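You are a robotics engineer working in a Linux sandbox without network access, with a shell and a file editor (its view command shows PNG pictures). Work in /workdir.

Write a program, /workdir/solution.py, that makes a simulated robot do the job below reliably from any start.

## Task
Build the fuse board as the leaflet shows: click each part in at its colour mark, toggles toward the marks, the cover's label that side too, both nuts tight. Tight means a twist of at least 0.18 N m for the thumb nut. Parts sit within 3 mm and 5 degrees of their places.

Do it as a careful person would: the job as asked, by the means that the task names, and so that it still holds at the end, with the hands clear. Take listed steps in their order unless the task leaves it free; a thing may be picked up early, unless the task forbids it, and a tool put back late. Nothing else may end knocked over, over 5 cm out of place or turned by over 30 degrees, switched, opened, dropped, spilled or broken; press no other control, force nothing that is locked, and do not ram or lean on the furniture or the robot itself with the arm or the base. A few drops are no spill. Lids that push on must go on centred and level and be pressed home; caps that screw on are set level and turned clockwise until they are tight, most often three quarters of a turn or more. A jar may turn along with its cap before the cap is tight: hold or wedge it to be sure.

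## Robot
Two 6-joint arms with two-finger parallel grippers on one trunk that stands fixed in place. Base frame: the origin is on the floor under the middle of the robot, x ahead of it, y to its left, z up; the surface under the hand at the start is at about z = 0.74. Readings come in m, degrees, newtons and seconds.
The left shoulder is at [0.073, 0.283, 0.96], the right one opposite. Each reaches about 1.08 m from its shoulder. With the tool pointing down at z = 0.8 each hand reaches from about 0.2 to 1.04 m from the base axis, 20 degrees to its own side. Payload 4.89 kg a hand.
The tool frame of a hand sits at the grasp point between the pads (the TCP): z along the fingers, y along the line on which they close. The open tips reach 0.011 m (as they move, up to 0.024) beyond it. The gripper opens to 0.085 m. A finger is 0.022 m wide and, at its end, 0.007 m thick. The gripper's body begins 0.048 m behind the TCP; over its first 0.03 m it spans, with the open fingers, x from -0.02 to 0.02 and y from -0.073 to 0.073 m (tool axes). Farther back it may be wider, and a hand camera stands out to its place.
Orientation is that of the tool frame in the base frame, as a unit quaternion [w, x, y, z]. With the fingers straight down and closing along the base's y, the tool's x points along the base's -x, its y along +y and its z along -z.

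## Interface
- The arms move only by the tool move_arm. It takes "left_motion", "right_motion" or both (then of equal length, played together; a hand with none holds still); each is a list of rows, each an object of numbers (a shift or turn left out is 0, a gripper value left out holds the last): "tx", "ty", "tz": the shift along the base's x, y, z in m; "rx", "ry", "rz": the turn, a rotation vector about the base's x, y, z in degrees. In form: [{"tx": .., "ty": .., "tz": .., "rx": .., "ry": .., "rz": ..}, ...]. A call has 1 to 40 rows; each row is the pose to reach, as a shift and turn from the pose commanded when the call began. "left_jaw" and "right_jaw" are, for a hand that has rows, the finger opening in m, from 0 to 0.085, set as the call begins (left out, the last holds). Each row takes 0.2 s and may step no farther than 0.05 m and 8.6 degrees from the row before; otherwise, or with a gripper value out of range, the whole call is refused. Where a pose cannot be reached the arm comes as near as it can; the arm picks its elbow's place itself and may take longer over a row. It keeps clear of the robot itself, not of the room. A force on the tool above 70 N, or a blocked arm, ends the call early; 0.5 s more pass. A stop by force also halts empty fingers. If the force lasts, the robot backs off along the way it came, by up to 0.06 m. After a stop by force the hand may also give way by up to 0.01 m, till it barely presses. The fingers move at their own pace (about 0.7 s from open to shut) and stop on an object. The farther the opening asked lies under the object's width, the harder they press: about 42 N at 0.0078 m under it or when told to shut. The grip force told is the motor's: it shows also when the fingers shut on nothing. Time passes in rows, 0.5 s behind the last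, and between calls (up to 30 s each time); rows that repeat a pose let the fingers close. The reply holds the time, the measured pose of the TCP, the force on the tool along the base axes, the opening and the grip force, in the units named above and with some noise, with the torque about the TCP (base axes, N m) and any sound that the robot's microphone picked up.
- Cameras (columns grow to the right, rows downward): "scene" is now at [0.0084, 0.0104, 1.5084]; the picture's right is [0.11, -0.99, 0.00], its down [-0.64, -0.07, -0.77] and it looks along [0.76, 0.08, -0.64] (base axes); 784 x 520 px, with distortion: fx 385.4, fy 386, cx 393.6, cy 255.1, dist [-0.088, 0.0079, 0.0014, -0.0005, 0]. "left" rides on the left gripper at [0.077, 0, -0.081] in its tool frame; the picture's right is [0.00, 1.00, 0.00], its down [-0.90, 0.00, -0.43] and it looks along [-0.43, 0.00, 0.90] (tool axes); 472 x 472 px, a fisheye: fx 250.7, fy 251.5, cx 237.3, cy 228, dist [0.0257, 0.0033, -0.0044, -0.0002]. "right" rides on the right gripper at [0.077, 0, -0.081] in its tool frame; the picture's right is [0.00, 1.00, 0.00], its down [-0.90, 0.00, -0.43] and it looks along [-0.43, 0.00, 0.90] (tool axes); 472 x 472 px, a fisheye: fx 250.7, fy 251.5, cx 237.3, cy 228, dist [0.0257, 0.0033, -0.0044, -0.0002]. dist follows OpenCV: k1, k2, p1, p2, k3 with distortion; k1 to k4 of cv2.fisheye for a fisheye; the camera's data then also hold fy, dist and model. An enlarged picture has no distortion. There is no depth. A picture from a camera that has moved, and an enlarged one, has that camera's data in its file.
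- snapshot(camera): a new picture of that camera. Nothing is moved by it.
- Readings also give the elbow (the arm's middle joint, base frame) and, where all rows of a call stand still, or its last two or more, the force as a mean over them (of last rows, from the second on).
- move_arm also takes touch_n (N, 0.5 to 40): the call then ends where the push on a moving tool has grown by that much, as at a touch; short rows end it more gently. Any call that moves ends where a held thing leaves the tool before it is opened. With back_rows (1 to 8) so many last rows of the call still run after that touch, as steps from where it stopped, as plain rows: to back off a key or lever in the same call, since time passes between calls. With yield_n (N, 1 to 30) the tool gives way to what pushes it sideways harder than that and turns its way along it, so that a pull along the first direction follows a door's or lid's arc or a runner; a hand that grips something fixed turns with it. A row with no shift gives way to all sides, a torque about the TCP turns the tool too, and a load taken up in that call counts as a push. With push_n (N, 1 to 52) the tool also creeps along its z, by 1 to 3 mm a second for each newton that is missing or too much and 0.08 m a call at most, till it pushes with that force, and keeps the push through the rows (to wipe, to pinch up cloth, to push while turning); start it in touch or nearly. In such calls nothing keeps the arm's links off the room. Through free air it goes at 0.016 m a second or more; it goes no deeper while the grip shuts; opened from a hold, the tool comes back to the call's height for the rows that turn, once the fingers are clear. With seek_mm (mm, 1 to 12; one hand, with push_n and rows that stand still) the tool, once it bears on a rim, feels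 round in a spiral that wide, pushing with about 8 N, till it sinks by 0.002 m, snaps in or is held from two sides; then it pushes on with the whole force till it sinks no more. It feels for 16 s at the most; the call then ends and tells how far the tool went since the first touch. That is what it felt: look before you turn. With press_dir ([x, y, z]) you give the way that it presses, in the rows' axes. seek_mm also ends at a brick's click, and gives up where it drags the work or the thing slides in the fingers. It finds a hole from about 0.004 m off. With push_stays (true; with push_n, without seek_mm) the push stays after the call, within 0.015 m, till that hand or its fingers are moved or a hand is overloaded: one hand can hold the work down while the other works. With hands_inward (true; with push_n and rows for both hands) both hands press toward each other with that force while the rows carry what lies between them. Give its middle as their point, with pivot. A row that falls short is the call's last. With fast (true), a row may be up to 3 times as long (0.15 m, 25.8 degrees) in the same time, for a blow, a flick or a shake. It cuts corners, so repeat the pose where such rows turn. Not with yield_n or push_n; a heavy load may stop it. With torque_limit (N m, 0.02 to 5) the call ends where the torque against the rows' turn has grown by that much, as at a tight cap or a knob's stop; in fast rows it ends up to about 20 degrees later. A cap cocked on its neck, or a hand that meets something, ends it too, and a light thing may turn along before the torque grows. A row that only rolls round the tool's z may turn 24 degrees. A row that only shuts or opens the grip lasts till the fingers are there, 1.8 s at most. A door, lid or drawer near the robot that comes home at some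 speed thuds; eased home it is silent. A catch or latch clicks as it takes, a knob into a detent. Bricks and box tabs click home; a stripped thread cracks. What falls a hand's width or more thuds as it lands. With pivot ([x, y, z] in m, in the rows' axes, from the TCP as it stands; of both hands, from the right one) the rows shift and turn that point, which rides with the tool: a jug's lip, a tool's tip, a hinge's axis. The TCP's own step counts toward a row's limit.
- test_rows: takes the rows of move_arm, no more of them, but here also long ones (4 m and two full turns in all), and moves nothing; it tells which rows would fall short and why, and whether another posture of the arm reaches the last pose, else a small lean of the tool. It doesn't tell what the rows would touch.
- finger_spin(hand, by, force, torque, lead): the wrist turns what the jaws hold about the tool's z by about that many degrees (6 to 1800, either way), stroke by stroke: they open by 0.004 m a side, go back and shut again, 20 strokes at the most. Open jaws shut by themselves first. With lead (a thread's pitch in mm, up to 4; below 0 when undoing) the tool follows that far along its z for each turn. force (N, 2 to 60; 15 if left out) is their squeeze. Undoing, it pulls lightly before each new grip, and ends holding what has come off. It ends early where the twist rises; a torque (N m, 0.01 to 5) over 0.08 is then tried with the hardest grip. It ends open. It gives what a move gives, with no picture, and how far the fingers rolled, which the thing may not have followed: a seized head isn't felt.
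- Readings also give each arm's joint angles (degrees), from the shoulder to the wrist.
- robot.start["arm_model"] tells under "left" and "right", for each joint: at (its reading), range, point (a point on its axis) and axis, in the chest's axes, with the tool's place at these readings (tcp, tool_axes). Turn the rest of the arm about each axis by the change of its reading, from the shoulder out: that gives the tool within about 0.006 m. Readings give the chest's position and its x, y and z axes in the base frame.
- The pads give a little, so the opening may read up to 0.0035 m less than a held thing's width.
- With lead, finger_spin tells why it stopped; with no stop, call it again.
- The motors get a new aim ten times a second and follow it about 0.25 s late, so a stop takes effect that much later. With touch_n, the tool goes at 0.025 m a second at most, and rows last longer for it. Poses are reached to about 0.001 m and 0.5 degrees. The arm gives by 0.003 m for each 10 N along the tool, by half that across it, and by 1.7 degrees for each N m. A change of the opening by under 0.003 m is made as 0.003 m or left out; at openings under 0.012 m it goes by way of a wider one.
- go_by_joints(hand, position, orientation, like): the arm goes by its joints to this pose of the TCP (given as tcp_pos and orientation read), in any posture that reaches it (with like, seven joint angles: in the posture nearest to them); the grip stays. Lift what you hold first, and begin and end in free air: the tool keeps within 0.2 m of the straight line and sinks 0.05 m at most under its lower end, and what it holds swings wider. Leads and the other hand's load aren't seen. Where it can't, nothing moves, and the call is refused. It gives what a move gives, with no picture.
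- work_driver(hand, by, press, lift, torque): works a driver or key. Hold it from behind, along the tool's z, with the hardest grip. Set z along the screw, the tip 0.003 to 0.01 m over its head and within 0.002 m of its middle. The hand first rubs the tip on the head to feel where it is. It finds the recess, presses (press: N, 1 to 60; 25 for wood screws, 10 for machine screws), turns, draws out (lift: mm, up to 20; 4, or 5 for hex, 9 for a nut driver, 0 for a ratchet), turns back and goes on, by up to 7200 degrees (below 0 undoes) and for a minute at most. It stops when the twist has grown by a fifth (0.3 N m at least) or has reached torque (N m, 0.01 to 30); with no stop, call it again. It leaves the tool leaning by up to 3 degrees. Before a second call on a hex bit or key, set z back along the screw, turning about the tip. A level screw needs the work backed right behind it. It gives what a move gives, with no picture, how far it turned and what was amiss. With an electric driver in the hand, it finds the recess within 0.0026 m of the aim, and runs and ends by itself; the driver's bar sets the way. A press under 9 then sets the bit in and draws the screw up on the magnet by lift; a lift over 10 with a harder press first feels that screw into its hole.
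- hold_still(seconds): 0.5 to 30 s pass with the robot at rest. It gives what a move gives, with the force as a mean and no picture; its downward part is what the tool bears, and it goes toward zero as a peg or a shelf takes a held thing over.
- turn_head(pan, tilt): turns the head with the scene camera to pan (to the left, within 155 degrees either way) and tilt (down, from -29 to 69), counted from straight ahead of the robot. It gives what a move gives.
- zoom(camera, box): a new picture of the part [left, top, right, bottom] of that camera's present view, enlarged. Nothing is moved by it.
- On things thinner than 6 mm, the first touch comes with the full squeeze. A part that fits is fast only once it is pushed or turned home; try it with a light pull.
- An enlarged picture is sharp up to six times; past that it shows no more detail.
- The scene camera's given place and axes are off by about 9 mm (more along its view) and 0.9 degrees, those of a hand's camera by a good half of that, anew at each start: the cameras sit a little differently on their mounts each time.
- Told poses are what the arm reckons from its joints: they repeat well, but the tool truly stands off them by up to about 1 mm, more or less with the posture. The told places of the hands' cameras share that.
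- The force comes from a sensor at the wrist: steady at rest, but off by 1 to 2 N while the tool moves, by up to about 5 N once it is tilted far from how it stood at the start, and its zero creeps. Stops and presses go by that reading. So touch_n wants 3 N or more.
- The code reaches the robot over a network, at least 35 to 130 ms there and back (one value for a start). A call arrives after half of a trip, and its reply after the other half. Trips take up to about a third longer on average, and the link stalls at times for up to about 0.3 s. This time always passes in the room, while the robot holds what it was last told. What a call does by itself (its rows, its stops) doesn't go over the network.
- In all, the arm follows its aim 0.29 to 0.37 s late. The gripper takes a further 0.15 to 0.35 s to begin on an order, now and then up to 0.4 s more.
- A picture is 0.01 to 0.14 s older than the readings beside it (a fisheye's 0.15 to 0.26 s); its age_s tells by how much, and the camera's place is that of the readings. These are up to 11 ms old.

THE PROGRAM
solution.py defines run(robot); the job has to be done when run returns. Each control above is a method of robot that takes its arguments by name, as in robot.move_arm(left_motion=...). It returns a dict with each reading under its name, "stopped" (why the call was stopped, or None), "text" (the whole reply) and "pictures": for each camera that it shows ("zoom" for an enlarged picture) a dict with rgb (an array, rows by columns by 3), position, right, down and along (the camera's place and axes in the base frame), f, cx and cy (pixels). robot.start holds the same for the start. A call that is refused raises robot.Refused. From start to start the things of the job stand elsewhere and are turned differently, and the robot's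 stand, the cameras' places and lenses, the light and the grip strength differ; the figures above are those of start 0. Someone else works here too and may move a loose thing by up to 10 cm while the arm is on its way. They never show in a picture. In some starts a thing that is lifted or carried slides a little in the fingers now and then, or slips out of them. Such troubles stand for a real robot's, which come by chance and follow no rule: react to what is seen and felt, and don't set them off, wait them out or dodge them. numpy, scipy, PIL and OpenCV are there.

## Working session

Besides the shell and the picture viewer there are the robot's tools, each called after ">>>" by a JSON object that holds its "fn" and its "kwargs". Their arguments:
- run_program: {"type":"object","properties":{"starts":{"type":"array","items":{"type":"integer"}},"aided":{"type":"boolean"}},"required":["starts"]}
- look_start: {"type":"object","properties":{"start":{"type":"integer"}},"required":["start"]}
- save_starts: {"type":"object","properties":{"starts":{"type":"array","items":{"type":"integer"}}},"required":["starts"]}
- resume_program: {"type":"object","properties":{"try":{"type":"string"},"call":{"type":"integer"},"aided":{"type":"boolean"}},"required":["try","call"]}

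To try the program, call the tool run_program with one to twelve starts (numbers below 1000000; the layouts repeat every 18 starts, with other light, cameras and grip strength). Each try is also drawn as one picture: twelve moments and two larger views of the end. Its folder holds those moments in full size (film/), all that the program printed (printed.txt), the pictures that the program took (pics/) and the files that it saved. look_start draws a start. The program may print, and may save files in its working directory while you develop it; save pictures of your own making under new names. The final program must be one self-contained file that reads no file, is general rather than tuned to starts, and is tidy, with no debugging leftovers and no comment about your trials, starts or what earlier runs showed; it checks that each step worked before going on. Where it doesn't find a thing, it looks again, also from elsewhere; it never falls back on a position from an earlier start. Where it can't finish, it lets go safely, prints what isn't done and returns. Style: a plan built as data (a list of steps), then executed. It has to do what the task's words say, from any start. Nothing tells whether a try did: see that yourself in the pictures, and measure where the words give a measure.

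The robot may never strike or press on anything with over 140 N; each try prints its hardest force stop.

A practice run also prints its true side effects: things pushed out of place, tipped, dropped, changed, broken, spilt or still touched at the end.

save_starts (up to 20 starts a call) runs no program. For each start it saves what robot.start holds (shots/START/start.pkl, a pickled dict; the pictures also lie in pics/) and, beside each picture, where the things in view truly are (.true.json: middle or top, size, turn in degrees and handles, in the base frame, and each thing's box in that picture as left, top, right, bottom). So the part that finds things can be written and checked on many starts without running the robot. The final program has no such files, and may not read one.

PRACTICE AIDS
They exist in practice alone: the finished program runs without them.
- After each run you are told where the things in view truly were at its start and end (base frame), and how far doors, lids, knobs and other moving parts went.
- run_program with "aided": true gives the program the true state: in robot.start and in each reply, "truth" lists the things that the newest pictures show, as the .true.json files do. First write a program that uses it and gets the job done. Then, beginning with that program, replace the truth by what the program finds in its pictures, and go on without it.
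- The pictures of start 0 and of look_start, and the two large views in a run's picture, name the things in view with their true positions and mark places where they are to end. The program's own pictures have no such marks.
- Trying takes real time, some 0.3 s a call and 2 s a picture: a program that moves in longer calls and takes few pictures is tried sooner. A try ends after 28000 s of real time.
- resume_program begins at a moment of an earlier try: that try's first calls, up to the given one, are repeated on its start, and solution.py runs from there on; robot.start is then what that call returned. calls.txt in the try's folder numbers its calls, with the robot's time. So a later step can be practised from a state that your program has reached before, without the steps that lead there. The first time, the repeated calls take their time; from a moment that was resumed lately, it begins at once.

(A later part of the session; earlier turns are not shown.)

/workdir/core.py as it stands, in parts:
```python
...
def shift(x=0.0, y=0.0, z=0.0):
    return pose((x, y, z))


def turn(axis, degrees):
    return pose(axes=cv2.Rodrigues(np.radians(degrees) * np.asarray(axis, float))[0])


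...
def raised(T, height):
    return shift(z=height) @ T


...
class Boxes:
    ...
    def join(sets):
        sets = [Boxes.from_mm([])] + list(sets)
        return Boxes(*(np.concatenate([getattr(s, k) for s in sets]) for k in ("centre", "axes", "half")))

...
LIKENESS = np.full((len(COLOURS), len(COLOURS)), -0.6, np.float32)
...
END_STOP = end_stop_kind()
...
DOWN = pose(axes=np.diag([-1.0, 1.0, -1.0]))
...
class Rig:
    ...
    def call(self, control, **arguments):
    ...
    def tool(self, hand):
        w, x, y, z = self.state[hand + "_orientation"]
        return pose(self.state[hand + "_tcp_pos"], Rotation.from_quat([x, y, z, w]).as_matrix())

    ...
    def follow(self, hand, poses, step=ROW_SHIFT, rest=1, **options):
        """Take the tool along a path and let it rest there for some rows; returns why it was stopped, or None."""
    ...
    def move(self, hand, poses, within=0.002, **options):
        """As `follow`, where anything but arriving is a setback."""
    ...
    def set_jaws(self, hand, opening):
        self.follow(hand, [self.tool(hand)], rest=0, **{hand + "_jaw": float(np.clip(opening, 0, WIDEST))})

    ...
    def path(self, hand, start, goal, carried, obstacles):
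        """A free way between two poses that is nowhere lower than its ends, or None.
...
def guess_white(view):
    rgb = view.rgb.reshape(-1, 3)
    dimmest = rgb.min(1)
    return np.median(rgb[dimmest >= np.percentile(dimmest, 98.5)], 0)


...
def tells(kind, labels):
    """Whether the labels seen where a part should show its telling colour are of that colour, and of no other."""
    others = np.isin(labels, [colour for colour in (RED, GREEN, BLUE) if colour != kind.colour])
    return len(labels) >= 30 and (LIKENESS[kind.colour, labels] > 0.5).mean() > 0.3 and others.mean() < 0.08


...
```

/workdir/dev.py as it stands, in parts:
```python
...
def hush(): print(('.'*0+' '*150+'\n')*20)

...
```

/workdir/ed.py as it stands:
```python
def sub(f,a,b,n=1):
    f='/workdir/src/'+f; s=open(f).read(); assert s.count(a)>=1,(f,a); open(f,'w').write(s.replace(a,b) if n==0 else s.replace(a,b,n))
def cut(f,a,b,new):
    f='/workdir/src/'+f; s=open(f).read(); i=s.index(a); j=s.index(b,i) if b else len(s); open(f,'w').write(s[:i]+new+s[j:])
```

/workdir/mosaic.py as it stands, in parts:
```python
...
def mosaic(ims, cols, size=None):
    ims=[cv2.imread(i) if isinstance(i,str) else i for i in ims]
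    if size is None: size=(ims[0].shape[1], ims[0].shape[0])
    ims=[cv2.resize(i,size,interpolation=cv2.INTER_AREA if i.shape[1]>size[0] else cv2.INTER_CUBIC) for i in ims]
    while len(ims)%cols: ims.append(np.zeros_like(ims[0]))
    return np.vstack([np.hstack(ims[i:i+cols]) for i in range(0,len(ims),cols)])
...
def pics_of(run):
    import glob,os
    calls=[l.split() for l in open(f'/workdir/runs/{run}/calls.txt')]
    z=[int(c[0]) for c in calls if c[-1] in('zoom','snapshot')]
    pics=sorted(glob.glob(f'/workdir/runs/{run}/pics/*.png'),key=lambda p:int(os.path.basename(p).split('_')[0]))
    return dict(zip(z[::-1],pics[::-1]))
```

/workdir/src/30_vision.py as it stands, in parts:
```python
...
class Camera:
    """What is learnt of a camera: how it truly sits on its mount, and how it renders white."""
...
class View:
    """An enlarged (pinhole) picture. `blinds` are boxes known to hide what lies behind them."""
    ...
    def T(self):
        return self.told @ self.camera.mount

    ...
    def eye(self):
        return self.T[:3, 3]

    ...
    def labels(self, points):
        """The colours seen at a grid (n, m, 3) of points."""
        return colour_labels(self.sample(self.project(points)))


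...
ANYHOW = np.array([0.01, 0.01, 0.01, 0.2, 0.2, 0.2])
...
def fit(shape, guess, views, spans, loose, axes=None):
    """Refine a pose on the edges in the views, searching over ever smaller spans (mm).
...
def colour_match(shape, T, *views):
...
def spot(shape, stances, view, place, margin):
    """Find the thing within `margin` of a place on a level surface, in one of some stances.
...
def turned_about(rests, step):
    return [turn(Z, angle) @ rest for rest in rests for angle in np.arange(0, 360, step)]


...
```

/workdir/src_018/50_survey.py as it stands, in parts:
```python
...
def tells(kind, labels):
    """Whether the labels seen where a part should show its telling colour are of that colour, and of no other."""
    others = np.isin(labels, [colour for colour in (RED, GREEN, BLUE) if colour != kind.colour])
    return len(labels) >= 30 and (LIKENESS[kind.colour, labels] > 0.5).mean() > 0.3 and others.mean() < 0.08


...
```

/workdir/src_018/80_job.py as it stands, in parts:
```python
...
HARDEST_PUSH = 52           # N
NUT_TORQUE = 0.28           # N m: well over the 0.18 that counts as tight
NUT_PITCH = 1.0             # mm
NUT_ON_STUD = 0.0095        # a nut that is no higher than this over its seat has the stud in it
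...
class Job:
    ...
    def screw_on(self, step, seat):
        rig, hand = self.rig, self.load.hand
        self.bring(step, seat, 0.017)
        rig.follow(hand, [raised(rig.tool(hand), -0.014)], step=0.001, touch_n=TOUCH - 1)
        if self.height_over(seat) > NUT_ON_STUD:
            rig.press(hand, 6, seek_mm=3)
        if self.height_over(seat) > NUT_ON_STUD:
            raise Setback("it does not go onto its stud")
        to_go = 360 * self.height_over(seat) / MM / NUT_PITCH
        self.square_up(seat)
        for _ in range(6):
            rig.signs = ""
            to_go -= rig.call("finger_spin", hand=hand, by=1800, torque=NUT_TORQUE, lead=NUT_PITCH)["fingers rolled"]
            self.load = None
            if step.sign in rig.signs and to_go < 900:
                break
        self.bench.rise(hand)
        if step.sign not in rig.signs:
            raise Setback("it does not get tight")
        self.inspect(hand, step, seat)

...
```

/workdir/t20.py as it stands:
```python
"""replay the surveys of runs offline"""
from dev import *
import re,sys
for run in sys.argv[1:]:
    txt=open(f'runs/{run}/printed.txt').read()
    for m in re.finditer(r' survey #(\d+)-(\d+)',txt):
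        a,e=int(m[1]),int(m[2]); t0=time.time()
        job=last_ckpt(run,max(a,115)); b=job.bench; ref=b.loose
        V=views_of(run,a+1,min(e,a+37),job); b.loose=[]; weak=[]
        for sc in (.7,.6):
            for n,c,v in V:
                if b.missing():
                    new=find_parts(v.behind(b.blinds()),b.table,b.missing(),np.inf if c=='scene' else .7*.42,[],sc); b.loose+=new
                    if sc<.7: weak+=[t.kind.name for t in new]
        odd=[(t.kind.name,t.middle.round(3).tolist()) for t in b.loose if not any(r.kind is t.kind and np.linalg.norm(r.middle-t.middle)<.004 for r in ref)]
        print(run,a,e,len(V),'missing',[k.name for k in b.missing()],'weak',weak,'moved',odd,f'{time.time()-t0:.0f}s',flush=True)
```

```bash
cd /workdir && cat > solution.py <<'E'
import sys; sys.path.insert(0,'/workdir')
import dev, pickle
from core import *
def run(robot):
    first=pickle.load(open('/workdir/shots/0/start.pkl','rb'))
    class R:
        Refused=robot.Refused
        start=dict(first,**{k:v for k,v in robot.start.items() if k!='pictures'})
        def __getattr__(s,n): return getattr(robot,n)
    rig=Rig(R())
    def nuts(cam='scene'):
        tr=robot.snapshot(camera=cam)['truth']
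        return sorted([t for t in tr if 'nut' in t['name']],key=lambda t:t['centre'][1]),[t for t in tr if 'cover' in t['name']]
    def yaws(hand): return [t['yaw'] for t in sum(nuts(hand),[])]
    N,C=nuts()
    for hand,nut in (('right',N[0]),('left',N[1])):
        home=rig.tool(hand); T=shift(*nut['centre'][:2],0.8262)@DOWN
        rig.move(hand,[raised(T,.2),raised(T,.03)],rest=3,**{hand+'_jaw':.04}); rig.move(hand,[T],touch_n=5,rest=2)
        print(hand,'as left by the job',yaws(hand))
        rig.set_jaws(hand,.012); rig.follow(hand,[rig.tool(hand)@turn(Z,-70)],rest=2); rig.set_jaws(hand,.036); rig.move(hand,[T],rest=2); print(' undone',yaws(hand))
        for q in (.06,.1,.14,.18,.22,.28,.28,.35,.45,.6,.8,1.0,1.3,1.7):
            rig.signs=''
            r=rig.call('finger_spin',hand=hand,by=180,torque=q,lead=1.0)
            print(f' torque {q}',yaws(hand),r['fingers rolled'],r['strokes'],rig.signs,rig.tool(hand)[:3,3].round(4))
            if 'crack' in rig.signs: break
        rig.set_jaws(hand,.04); rig.move(hand,[raised(rig.tool(hand),.2),home],within=.01)
    dev.hush()
E
```

```text
(no output)
```

>>> {"fn": "resume_program", "kwargs": {"try": "018_start116", "call": 760, "aided": true}}

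```text
start 116: the program ran to its end; ended at 2076 s after 77 calls; force stops 0; side effects: none; picture: runs/021_start116/film.png
truly, at the start (base frame, m): fuse board cover middle [0.792, 0.369, 0.769], turned -82.0 degrees; main switch middle [0.908, -0.027, 0.758], turned -22.0 degrees; trip switch middle [0.933, -0.342, 0.758], turned -167.0 degrees; yellow breaker middle [0.855, -0.304, 0.749], turned 1.0 degrees; black breaker middle [0.777, -0.36, 0.749], turned -155.0 degrees; black breaker middle [0.767, -0.224, 0.749], turned -4.0 degrees; yellow breaker middle [0.595, -0.255, 0.749], turned -94.0 degrees; green breaker middle [0.912, -0.205, 0.749], turned -49.0 degrees; green breaker middle [0.769, -0.478, 0.749], turned 99.0 degrees; end stop middle [0.65, -0.462, 0.745], turned -164.0 degrees; thumb nut middle [0.623, 0.302, 0.748], turned -115.0 degrees; end stop middle [0.578, -0.159, 0.745], turned -77.0 degrees; thumb nut middle [0.651, 0.175, 0.748], turned 152.0 degrees; neutral bar middle [0.585, 0.151, 0.747], turned 137.0 degrees; neutral bar middle [0.579, 0.007, 0.747], turned -9.0 degrees; earth bar middle [0.629, -0.095, 0.747], turned -81.0 degrees
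truly, at the end (base frame, m): fuse board cover middle [0.769, 0.001, 0.784], turned -90.0 degrees; main switch middle [0.769, 0.073, 0.784], turned -90.0 degrees; trip switch middle [0.769, 0.038, 0.784], turned -90.0 degrees; yellow breaker middle [0.769, -0.045, 0.784], turned -90.0 degrees; black breaker middle [0.769, -0.009, 0.784], turned -90.0 degrees; black breaker middle [0.769, -0.027, 0.784], turned -90.0 degrees; yellow breaker middle [0.769, 0.009, 0.784], turned -90.0 degrees; green breaker middle [0.768, -0.081, 0.784], turned -90.0 degrees; green breaker middle [0.769, -0.063, 0.784], turned -90.0 degrees; thumb nut middle [0.769, -0.127, 0.806], turned 162.0 degrees; thumb nut middle [0.769, 0.127, 0.806], turned -69.0 degrees
```

```bash
cd /workdir && cp sol_018.py solution.py && grep -v '^ *$' runs/021_start116/printed.txt | cut -c1-220
```

```text
right as left by the job [-164.0, -45.0, -90.0]
 undone [-95.0, -45.0, -90.0]
 torque 0.06 [-147.0, -45.0, -90.0] 43.0 2 the twist at the wrist rose to the torque asked for [ 0.77   -0.1263  0.8259]
 torque 0.1 [-161.0, -45.0, -90.0] 8.0 2 the twist at the wrist rose to the torque asked for [ 0.7699 -0.1264  0.8257]
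 torque 0.14 [-165.0, -45.0, -90.0] 0.0 2 the twist at the wrist rose to the torque asked for [ 0.7699 -0.1264  0.8257]
 torque 0.18 [-167.0, -45.0, -90.0] 0.0 2 the twist at the wrist rose to the torque asked for [ 0.77   -0.1264  0.8256]
 torque 0.22 [-168.0, -45.0, -90.0] 0.0 2 the twist at the wrist rose to the torque asked for [ 0.7701 -0.1264  0.8256]
 torque 0.28 [-170.0, -45.0, -90.0] 0.0 2 the twist at the wrist rose to the torque asked for [ 0.7702 -0.1265  0.8256]
 torque 0.28 [-170.0, -45.0, -90.0] 0.0 2 the twist at the wrist rose to the torque asked for [ 0.7703 -0.1265  0.8255]
 torque 0.35 [-173.0, -45.0, -90.0] 0.0 2 the twist at the wrist rose to the torque asked for [ 0.7704 -0.1266  0.8254]
 torque 0.45 [179.0, -45.0, -90.0] 0.0 2 the twist at the wrist rose to the torque asked for [ 0.7704 -0.1272  0.8252]
 torque 0.6 [176.0, -45.0, -90.0] 180.0 4  [ 0.7699 -0.127   0.8247]
 torque 0.8 [174.0, -45.0, -90.0] 180.0 3  [ 0.769  -0.1265  0.8244]
 torque 1.0 [173.0, -45.0, -90.0] 139.0 5 it turns too hard, or the strokes slip, at about 0.75 N m [ 0.769  -0.1266  0.8236]
 torque 1.3 [164.0, -45.0, -90.0] 139.0 5 it turns too hard, or the strokes slip, at about 0.79 N m [ 0.7687 -0.1265  0.8214]
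 torque 1.7 [161.0, -45.0, -90.0] 180.0 3  [ 0.7687 -0.1265  0.8214]
left as left by the job [161.0, -45.0, -90.0]
 undone [161.0, 25.0, -90.0]
 torque 0.06 [162.0, -21.0, -90.0] 38.0 2 the twist at the wrist rose to the torque asked for [0.768  0.1268 0.8259]
 torque 0.1 [162.0, -25.0, -90.0] 0.0 2 the twist at the wrist rose to the torque asked for [0.768  0.1268 0.8259]
 torque 0.14 [162.0, -38.0, -90.0] 6.0 2 the twist at the wrist rose to the torque asked for [0.7681 0.127  0.8259]
 torque 0.18 [162.0, -43.0, -90.0] 0.0 2 the twist at the wrist rose to the torque asked for [0.7681 0.1271 0.826 ]
 torque 0.22 [162.0, -44.0, -90.0] 0.0 2 the twist at the wrist rose to the torque asked for [0.7682 0.1271 0.826 ]
 torque 0.28 [162.0, -46.0, -90.0] 0.0 2 the twist at the wrist rose to the torque asked for [0.7682 0.1271 0.826 ]
 torque 0.28 [162.0, -47.0, -90.0] 0.0 2 the twist at the wrist rose to the torque asked for [0.7682 0.1271 0.826 ]
 torque 0.35 [162.0, -52.0, -90.0] 0.0 2 the twist at the wrist rose to the torque asked for [0.7683 0.1271 0.826 ]
 torque 0.45 [162.0, -59.0, -90.0] 0.0 2 the twist at the wrist rose to the torque asked for [0.7684 0.1271 0.826 ]
 torque 0.6 [162.0, -64.0, -90.0] 180.0 4  [0.7683 0.1272 0.8257]
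 torque 0.8 [162.0, -65.0, -90.0] 150.0 5 the twist at the wrist rose to the torque asked for [0.7688 0.1273 0.8256]
 torque 1.0 [162.0, -67.0, -90.0] 160.0 5 it turns too hard, or the strokes slip, at about 0.73 N m [0.7691 0.1274 0.8258]
 torque 1.3 [162.0, -68.0, -90.0] 180.0 3  [0.7686 0.1274 0.8255]
 torque 1.7 [162.0, -69.0, -90.0] 180.0 3  [0.7684 0.1273 0.8256]
```

```bash
cd /workdir && python3 - <<'E'
from ed import *
sub('80_job.py','''NUT_TORQUE = 0.28           # N m: well over the 0.18 that counts as tight
''','''NUT_SNUG = 0.28             # N m: a nut that takes this twist is home
NUT_TIGHT = 0.45            # N m: the last turn, well over the 0.18 that counts as tight
''')
sub('80_job.py','''torque=NUT_TORQUE, lead=NUT_PITCH)["fingers rolled"]
            self.load = None
            if step.sign in rig.signs and to_go < 900:
''','''torque=NUT_SNUG, lead=NUT_PITCH)["fingers rolled"]
            self.load = None
            if step.sign in rig.signs and to_go < 900:
                rig.call("finger_spin", hand=hand, by=90, torque=NUT_TIGHT, lead=NUT_PITCH)
''')
E
python3 build.py - ; cat > seq.py <<'E'
"""compact call sequence of a run, with the camera place of each look"""
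import sys,json,glob,re,numpy as np,mosaic
run=sys.argv[1]; P=mosaic.pics_of(run); out=[]; prev=None
for l in open(f'/workdir/runs/{run}/calls.txt'):
    n,t,_,name=l.split()[:4]; n=int(n)
    if len(sys.argv)>2 and not int(sys.argv[2])<=n<=int(sys.argv[3]): continue
    if name=='zoom':
        if prev!='zoom':
            p=json.load(open(P[n][:-3]+'json'))['position']; out.append(f' [{n}:{"S" if p[2]>1.4 else "H" if p[2]>1.05 else "%.2f,%.2f"%tuple(p[:2])}]')
    else: out.append('.' if name=='move_arm' else name[0].upper())
    prev=name
print(''.join(out))
E
python3 seq.py 018_start104 110 200; python3 seq.py 018_start106 110 200; python3 seq.py 018_start106 700 960;  python3 seq.py 018_start116 540 680; python3 seq.py 018_start102 420 520
```

```text
 [110:S]. [117:0.60,-0.05]..... [123:0.46,0.05]...... [130:0.51,0.05]....... [138:H]. [145:H]. [152:H].. [160:H]. [167:H]. [174:S]. [181:0.52,0.10]..... [187:0.70,0.13]. [191:0.70,0.13]........ [200:0.70,0.13]
 [110:S]. [117:0.62,-0.11]..... [123:0.45,0.19]...... [130:0.48,0.15]....... [138:H]. [145:H]. [152:H].. [160:H]. [167:H]. [174:S]. [181:0.43,0.18]..... [187:0.66,0.18]. [191:0.65,0.17].........
....... [707:0.67,-0.05]. [709:0.68,-0.08]..... [715:0.62,-0.15]...... [722:0.62,-0.09]...... [729:0.67,-0.07]. [733:0.67,-0.07]......... [743:0.67,-0.06]. [745:0.62,-0.43]. [747:H]. [754:H]. [761:H].. [769:H]. [776:H]. [783:S]. [790:H]. [797:0.34,-0.15]. [799:0.26,-0.11]. [801:0.43,0.01]. [803:0.44,-0.12].. [806:0.53,0.28]. [808:0.34,0.28]. [810:0.44,0.12]. [812:0.42,0.23].. [815:H]. [822:0.59,-0.46]. [824:0.60,-0.39]. [826:0.69,-0.23]. [828:0.67,-0.30].. [831:0.80,-0.39]..... [837:0.50,-0.15]..... [843:0.53,-0.15]..... [849:0.67,0.29]. [855:0.67,0.29]............. [869:0.67,0.30]. [873:0.67,0.30]........ [882:0.67,0.30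]. [884:0.62,-0.43]. [886:H]. [893:H]. [900:H].. [908:H]. [915:H]. [922:S]. [929:H]. [936:0.34,-0.16]. [938:0.26,-0.11]. [940:0.43,0.01]. [942:0.44,-0.13].. [945:0.78,-0.38]. [947:0.59,-0.38]. [949:0.69,-0.22]. [951:0.66,-0.29]. [953:0.66,-0.37]..... [959:0.50,-0.15].
. [541:0.53,-0.49]..... [547:0.70,-0.24]..... [553:0.58,-0.24]..... [559:0.77,0.18]. [565:0.77,0.18]......... [575:0.77,0.18].. [578:0.60,-0.27]. [580:H]. [587:H]. [594:H].. [602:H]. [609:H]. [616:S]. [623:H]. [630:0.44,-0.13]. [632:0.36,-0.08]. [634:0.53,0.03]. [636:0.53,-0.09].. [639:0.67,-0.21]. [641:0.49,-0.21]. [643:0.58,-0.05]. [645:0.57,-0.16]. [647:0.59,-0.20]..... [653:0.49,-0.01]..... [659:0.52,-0.01]..... [665:0.77,-0.19]. [671:0.77,-0.19]....... [679:0.77,-0.19].
... [423:0.82,-0.16]. [425:0.82,-0.36]. [427:0.82,-0.36]..... [433:0.52,-0.05]..... [439:0.56,-0.05]..... [445:0.82,-0.18]. [449:0.82,-0.18]......... [459:0.82,-0.18]. [461:0.91,-0.47]. [463:0.91,-0.47]...... [470:H]. [477:H]. [484:H].. [492:H]. [499:H]. [506:S]. [513:0.91,-0.50]. [515:0.90,-0.50].....
```

```bash
cd /workdir && cat > pk.py <<'E'
import sys,cv2,numpy as np,mosaic
ims=[]
for a in sys.argv[1:]:
    run,ns=a.split(':'); P=mosaic.pics_of(run)
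    for n in map(int,ns.split(',')):
        im=cv2.imread(P[n]); s=min(400/im.shape[1],400/im.shape[0]); im=cv2.resize(im,None,fx=s,fy=s)
        c=np.zeros((400,400,3),np.uint8); c[:im.shape[0],:im.shape[1]]=im; cv2.putText(c,f'{run[-3:]} #{n}',(5,20),0,.6,(0,255,255),2); ims.append(c)
while len(ims)%4: ims.append(np.zeros_like(ims[0]))
cv2.imwrite('v/a.png',np.vstack([np.hstack(ims[i:i+4]) for i in range(0,len(ims),4)]))
E
python3 pk.py 018_start104:123,130,133,181 018_start106:123,130,133,181 018_start106:745,884,822,945 018_start116:578,647 018_start102:463,515
```

```text
Traceback (most recent call last):
  File "/workdir/pk.py", line 6, in <module>
    im=cv2.imread(P[n]); s=min(400/im.shape[1],400/im.shape[0]); im=cv2.resize(im,None,fx=s,fy=s)
                  ~^^^
KeyError: 133
```

View /workdir/v/a.png

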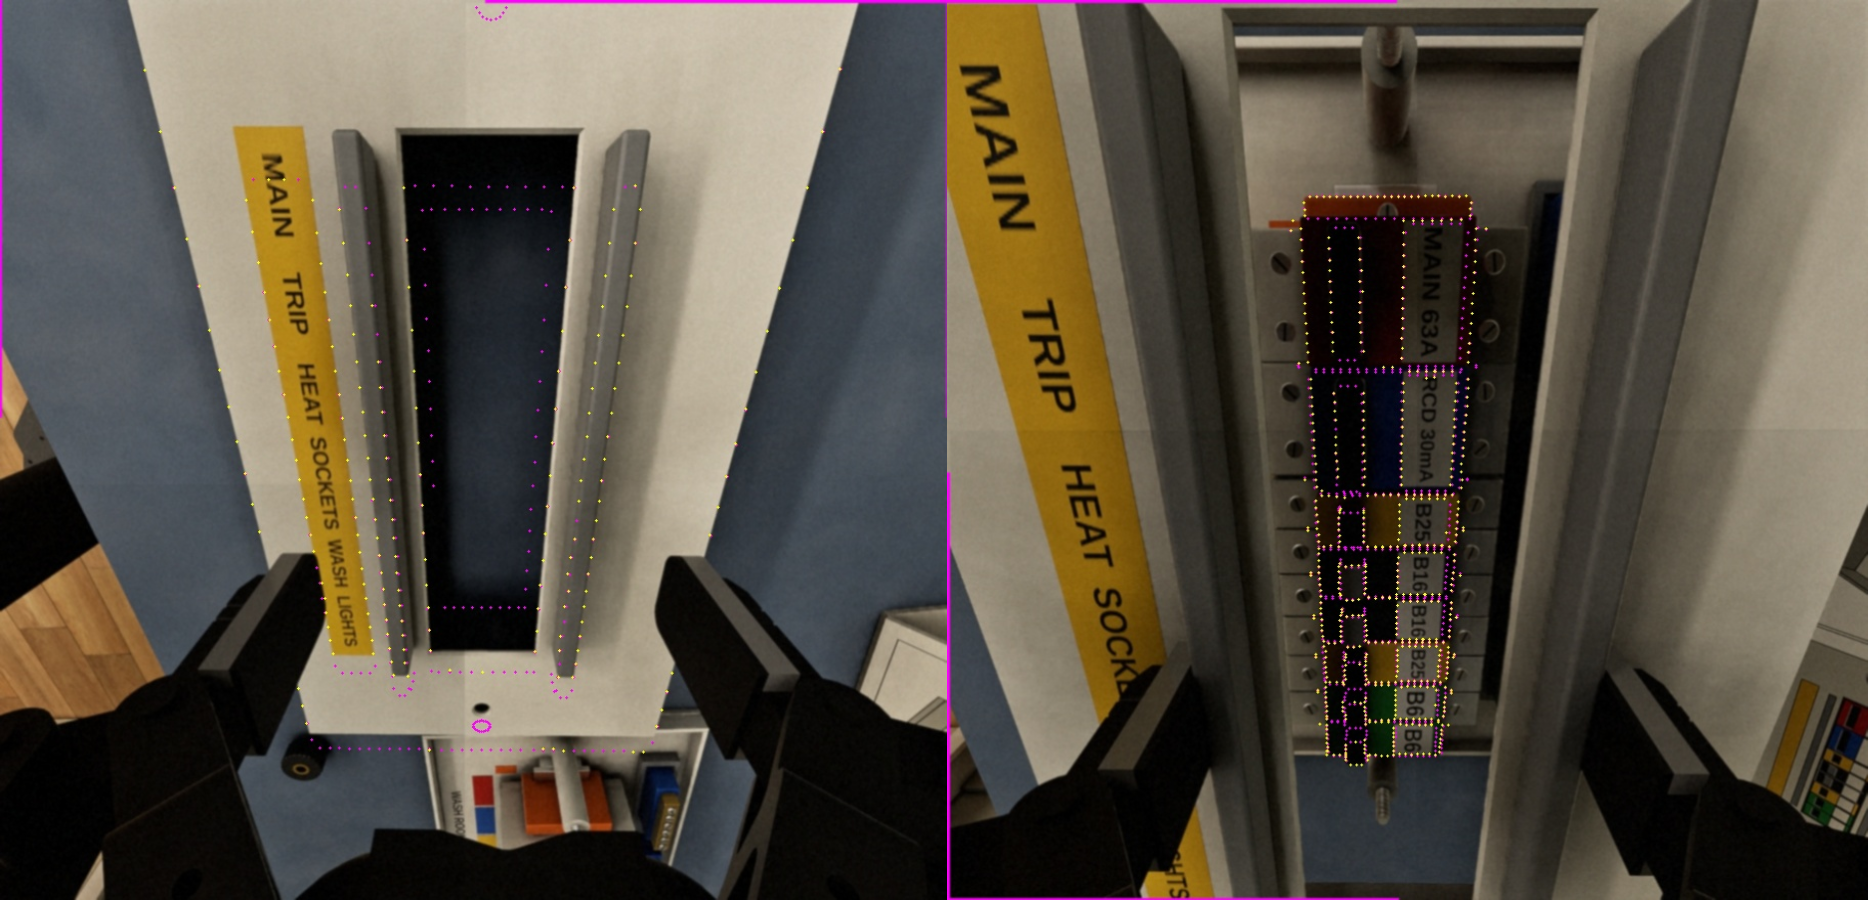

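```bash
cd /workdir && python3 pk.py 018_start104:123,130,181 018_start106:123,130,181 018_start102:463,513,515 018_start106:745,884,822,945,953 018_start116:578,647
```

```text
(no output)
```

View /workdir/v/a.png

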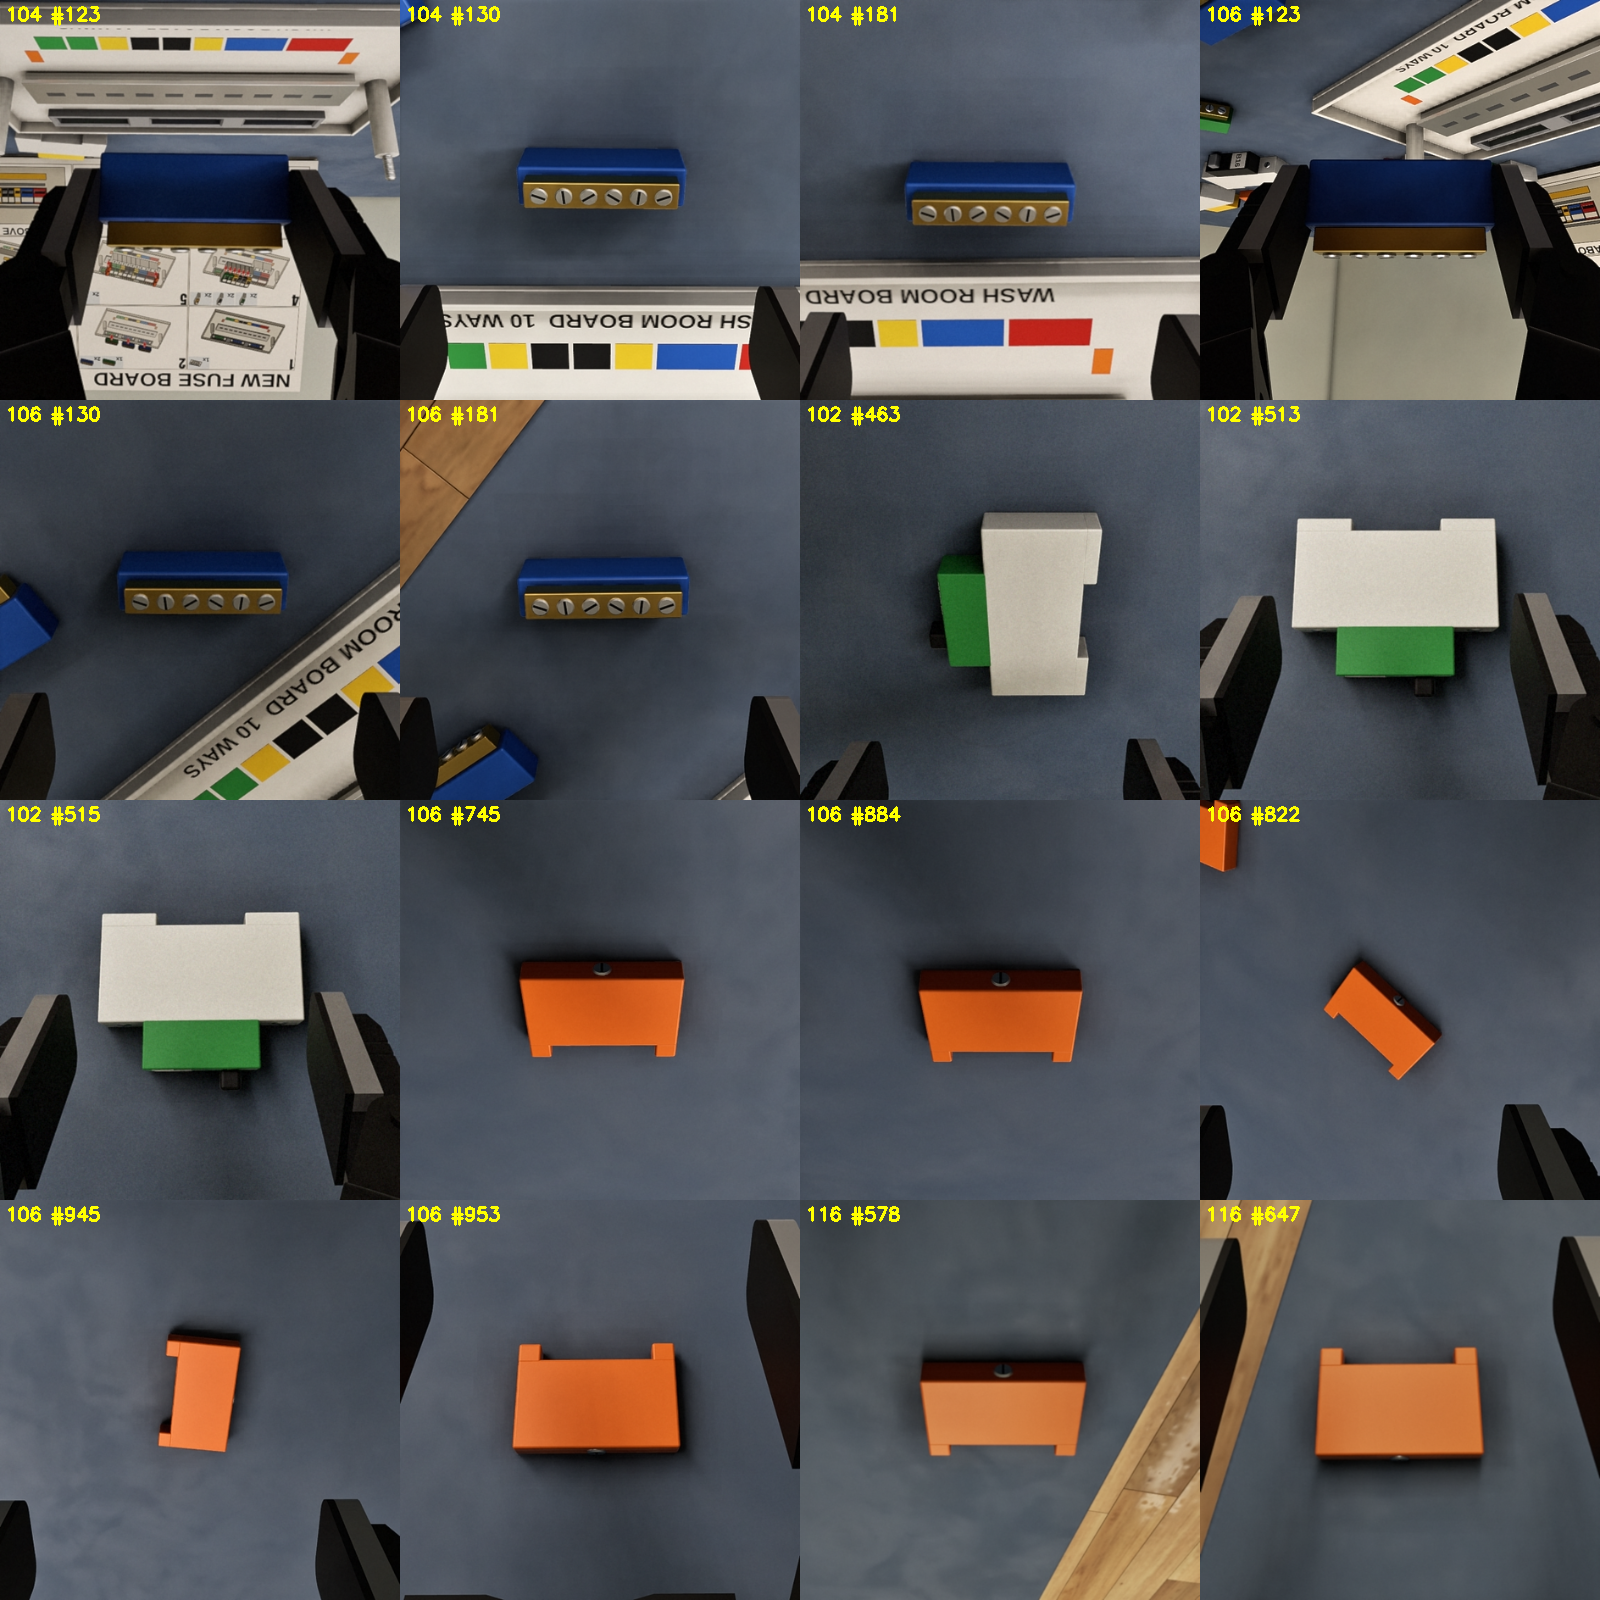

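```bash
cd /workdir && sed -n 1,30p src/20_shape.py; cat > t21.py <<'E'
from dev import *
import mosaic,json
for run,n in (('018_start106',745),('018_start106',884),('018_start116',578)):
    P=mosaic.pics_of(run); d=json.load(open(P[n][:-3]+'json')); d['rgb']=cv2.imread(P[n])[...,::-1]
    cam=Camera('right'); v=View(d,cam)
    b=json.load(open(P[13][:-3]+'json')); b['rgb']=cv2.imread(P[13])[...,::-1]; cam.white=guess_white(View(b,cam))
    ray=v.T[:3,:3]@np.r_[(v.size/2-v.centre)/v.f,1]; place=v.eye+ray*(.745-v.eye[2])/ray[2]; place[2]=.74
    s=spot(END_STOP.shape,turned_about([END_STOP.rests[1]],5),v,place,.02)
    f=fit(END_STOP.shape,s.T,[v],(5,3,1.8,1.2,.8),ANYHOW); a=colour_match(END_STOP.shape,f.T,v)
    print(run,n,round(f.support,2),round(a.match,2),np.bincount(a.labels[ORANGE],minlength=11)/len(a.labels[ORANGE]),tells(END_STOP,a.labels[ORANGE]))
E
python3 t21.py
```

```text
# ---------------------------------------------------------------- shapes

COLOURS = TABLE, WHITE, BLACK, RED, ORANGE, YELLOW, GREEN, BLUE, GREY, HIDDEN, BRASS = range(11)

# How well a colour that is seen (column) bears out the colour that is expected (row).
LIKENESS = np.full((len(COLOURS), len(COLOURS)), -0.6, np.float32)
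LIKENESS[:, TABLE] = -1
LIKENESS[:, BLACK] = -0.1
LIKENESS[np.diag_indices(len(COLOURS))] = 1
LIKENESS[BLUE, BLACK] = 0.3
LIKENESS[GREY, [WHITE, BLACK]] = 0.7
LIKENESS[[WHITE, BLACK], GREY] = 0.7
LIKENESS[[RED, ORANGE, ORANGE, YELLOW], [ORANGE, RED, YELLOW, ORANGE]] = 0.1
LIKENESS[BRASS, [YELLOW, ORANGE, WHITE, GREY, BLACK]] = 1, 1, 0.5, 0.4, 0.3
LIKENESS[:, HIDDEN] = 0

# Points along the edges of a shape. `faces` holds the normals of the two faces that meet there and
# `depths` how far these faces reach. At a `flat` edge the colour changes on the first face, and the
# second normal points away from `colour`.
Edges = namedtuple("Edges", "point way faces depths flat colour rounding")


class Shape:
    """A thing made of coloured boxes, with rectangles and circles on its level faces (all in mm).

    boxes: x0, x1, y0, y1, z0, z1, colour; prints: x0, x1, y0, y1, z, colour;
    circles: x, y, z, radius, facing (+1 up, -1 down), height of the round side (0 for a print), colour.
    Of the boxes, only the first `sharp` have edges that are worth looking for.
018_start106 745 0.96 0.86 [0.0054 0.     0.0105 0.1204 0.8604 0.     0.     0.     0.0033 0.     0.    ] False
018_start106 884 0.96 0.8 [0.0055 0.     0.0157 0.1787 0.7957 0.     0.     0.     0.0043 0.     0.    ] False
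018_start116 578 0.96 0.84 [0.0042 0.0059 0.0079 0.1322 0.8427 0.     0.     0.     0.0071 0.     0.    ] False
```

```bash
cd /workdir && python3 - <<'E'
from ed import *
sub('50_survey.py','''are of that colour, and of no other."""
    others = np.isin(labels, [colour for colour in (RED, GREEN, BLUE) if colour != kind.colour])
''','''are of that colour, and of none unlike it."""
    others = np.isin(labels, [colour for colour in (RED, GREEN, BLUE) if LIKENESS[kind.colour, colour] < 0])
''')
E
python3 build.py -; python3 t21.py; cat t15.py; (python3 t20.py 016_start40 016_start47 016_start48 016_start57 016_start51 016_start55 > /tmp/a.txt 2>&1 &); ls runs/01[56]*/h*.pkl | wc -l
```

```text
018_start106 745 0.96 0.86 [0.0054 0.     0.0105 0.1204 0.8604 0.     0.     0.     0.0033 0.     0.    ] True
018_start106 884 0.96 0.8 [0.0055 0.     0.0157 0.1787 0.7957 0.     0.     0.     0.0043 0.     0.    ] True
018_start116 578 0.96 0.84 [0.0042 0.0059 0.0079 0.1322 0.8427 0.     0.     0.     0.0071 0.     0.    ] True
from dev import *
import sys,glob
from multiprocessing import Pool
def one(f):
    b,kind,place,views,truth=pickle.load(open(f,'rb'))
    if len(sys.argv)>2 and sys.argv[2] not in kind.name: return None
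    if int(f[-8:-4])>2700 or f[5:16] in('015_start33','015_start20') and int(f[-8:-4])>1720: return None
    if not any(np.linalg.norm(place-t['centre'])<.07 for t in truth if kind.name in t['name']) and int(f[-6:-4])%3: return None
    views=unpack(views); b.rig=None; upgrade(b) if not hasattr(b.table,'backdrop') else 0
    if not views: return None
    hand=HANDS[bool(place[1]>0)]
    for v in views:
        if np.linalg.norm(v.blinds.centre[-1]-b.table.leaflet.centre[0])<.05: v.blinds=v.blinds[:-1]
    reach=min(2*kind.shape.radius+.02,.2)
    t0=time.time(); s=find_anyhow(kind,[b.compare(v,hand,2) for v in views],Relief(b.scenery(hand)[0],place,reach+.06),place,b.blinds(camera=hand)); S=[s] if s.thing else []; t0=time.time()-t0
    det=''
    if s.score:
        vs=[v.behind(b.blinds(camera=hand)) for v in views]; F=fit(kind.shape,s.thing.T,vs,(1.2,),ANYHOW); A=colour_match(kind.shape,s.thing.T,*vs)
        det=f'sup{F.support:.2f} col{A.match:.2f} shown{A.shown:.2f} n{F.count} off{np.linalg.norm(s.thing.middle-place)*1e3:.0f} {t0:.0f}s'
    T=[t for t in truth if kind.name in t['name'] and not any(np.linalg.norm(l.middle-t['centre'])<.012 for l in b.loose)
       and not any(in_seat(b,kind,t))]
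    t=min(T,key=lambda t:np.linalg.norm(place-t['centre']),default=None)
    real=t is not None and np.linalg.norm(place-t['centre'])<.045+(kind is COVER)*.1
    s=S[0] if S else Sighting(0,None)
    e=np.linalg.norm(s.thing.middle-t['centre'])*1e3 if s.score and t else np.nan
    im=None
    if S and (real and s.score<.7 or not real and s.score>.55 or real and kind is NUT): im=[cv2.putText(crop_overlay(v,kind.shape,s.thing.T,150),f'{f[14:-4]} {s.score:.2f}',(2,14),0,.4,(0,255,255)) for v in (views*2)[:4]]
    return f[5:-4],kind.name,real,s.score,e,t and t['tilt'],s.thing and np.degrees(np.arccos(np.clip(s.thing.T[2,2],-1,1))),det,im
def in_seat(b,kind,t):
    left=list(b.wanted)
    for step in PLAN[::-1]:
        if step.kind in left: left.remove(step.kind)
        elif step.kind is kind: yield np.linalg.norm(apply(b.board['scene']@step.seat,kind.shape.middle)-t['centre'])<.008
R=[r for r in Pool(2).map(one,sorted(glob.glob(f'runs/{sys.argv[1]}*/h*.pkl')),1) if r]
pickle.dump(R,open('v/R.pkl','wb'))
print('real:',*[f'{r[1][:3]}{r[1].split()[-1][:3]}:{r[3]*100:.0f}' for r in R if r[2]])
print('odd:',*[f'{r[0][9:]} {r[1]} {r[3]:.2f} e{r[4]:.0f} tilt{r[5]}/{r[6] or 0:.0f} {r[7]}' for r in R if r[2] and (r[3]<.72 or r[4]>4 or abs(r[5]-r[6])>6)],sep='\n')
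print('false:',*[f'{r[0][9:]} {r[1]} {r[3]:.2f} e{r[4]:.0f} {r[7]}' for r in R if not r[2] and r[3]>.5], len([r for r in R if not r[2]]),sep='\n')
pickle.dump([i for r in R if r[-1] for i in r[-1]],open('v/ims1.pkl','wb'))
286
```

```bash
cd /workdir && sleep 240; cut -c1-140 /tmp/a.txt; timeout 330 python3 t15.py 015 stop
```

```text
016_start40 79 115 5 missing [] weak ['thumb nut', 'thumb nut'] moved [] 15s
016_start47 79 115 5 missing [] weak [] moved [] 10s
016_start47 636 699 5 missing ['cover'] weak [] moved [] 3s
016_start48 79 115 5 missing [] weak ['thumb nut'] moved [] 11s
016_start48 407 628 5 missing [] weak ['thumb nut'] moved [('black breaker', [0.644, -0.045, 0.748])] 7s
016_start48 638 674 5 missing [] weak ['thumb nut'] moved [('black breaker', [0.644, -0.045, 0.748])] 7s
016_start57 79 115 5 missing [] weak [] moved [] 9s
016_start57 635 672 5 missing [] weak [] moved [('end stop', [0.616, 0.057, 0.744])] 3s
016_start51 79 115 5 missing [] weak [] moved [] 9s
016_start51 169 205 5 missing [] weak [] moved [('neutral bar', [0.779, -0.101, 0.754])] 8s
016_start51 259 295 5 missing [] weak [] moved [('neutral bar', [0.788, -0.196, 0.747])] 8s
016_start51 355 406 5 missing ['earth bar'] weak [] moved [] 7s
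016_start51 437 473 5 missing [] weak [] moved [('earth bar', [0.484, 0.058, 0.747])] 8s
016_start51 528 564 5 missing [] weak [] moved [('earth bar', [0.908, 0.167, 0.753])] 7s
016_start55 79 115 5 missing [] weak [] moved [] 15s
016_start55 283 319 5 missing [] weak [] moved [('trip switch', [0.755, -0.175, 0.775])] 13s
016_start55 398 434 5 missing [] weak [] moved [('black breaker', [0.733, -0.375, 0.749])] 12s
016_start55 461 497 5 missing [] weak [] moved [('black breaker', [0.786, -0.213, 0.774])] 11s
016_start55 579 615 5 missing [] weak [] moved [('yellow breaker', [0.798, -0.214, 0.775])] 4s
real: endsto:88 endsto:89 endsto:87 endsto:87 endsto:83 endsto:89 endsto:88 endsto:88 endsto:90 endsto:94 endsto:91 endsto:83
odd:
false:
0
```

```bash
cd /workdir && cp solution.py sol_022.py && rm -rf src_022 && cp -r src src_022 && cat sol_batch.py && sed -E 's/drops=[0-9.]+/drops=0.22/' sol_batch.py > solution.py && cat solution.py
```

```text
import sys; sys.path.insert(0,'/workdir')
import dev, core
core.ATTEMPTS=5
def run(robot): dev.full(robot,drops=.45,skip=True)
import sys; sys.path.insert(0,'/workdir')
import dev, core
core.ATTEMPTS=5
def run(robot): dev.full(robot,drops=0.22,skip=True)
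```

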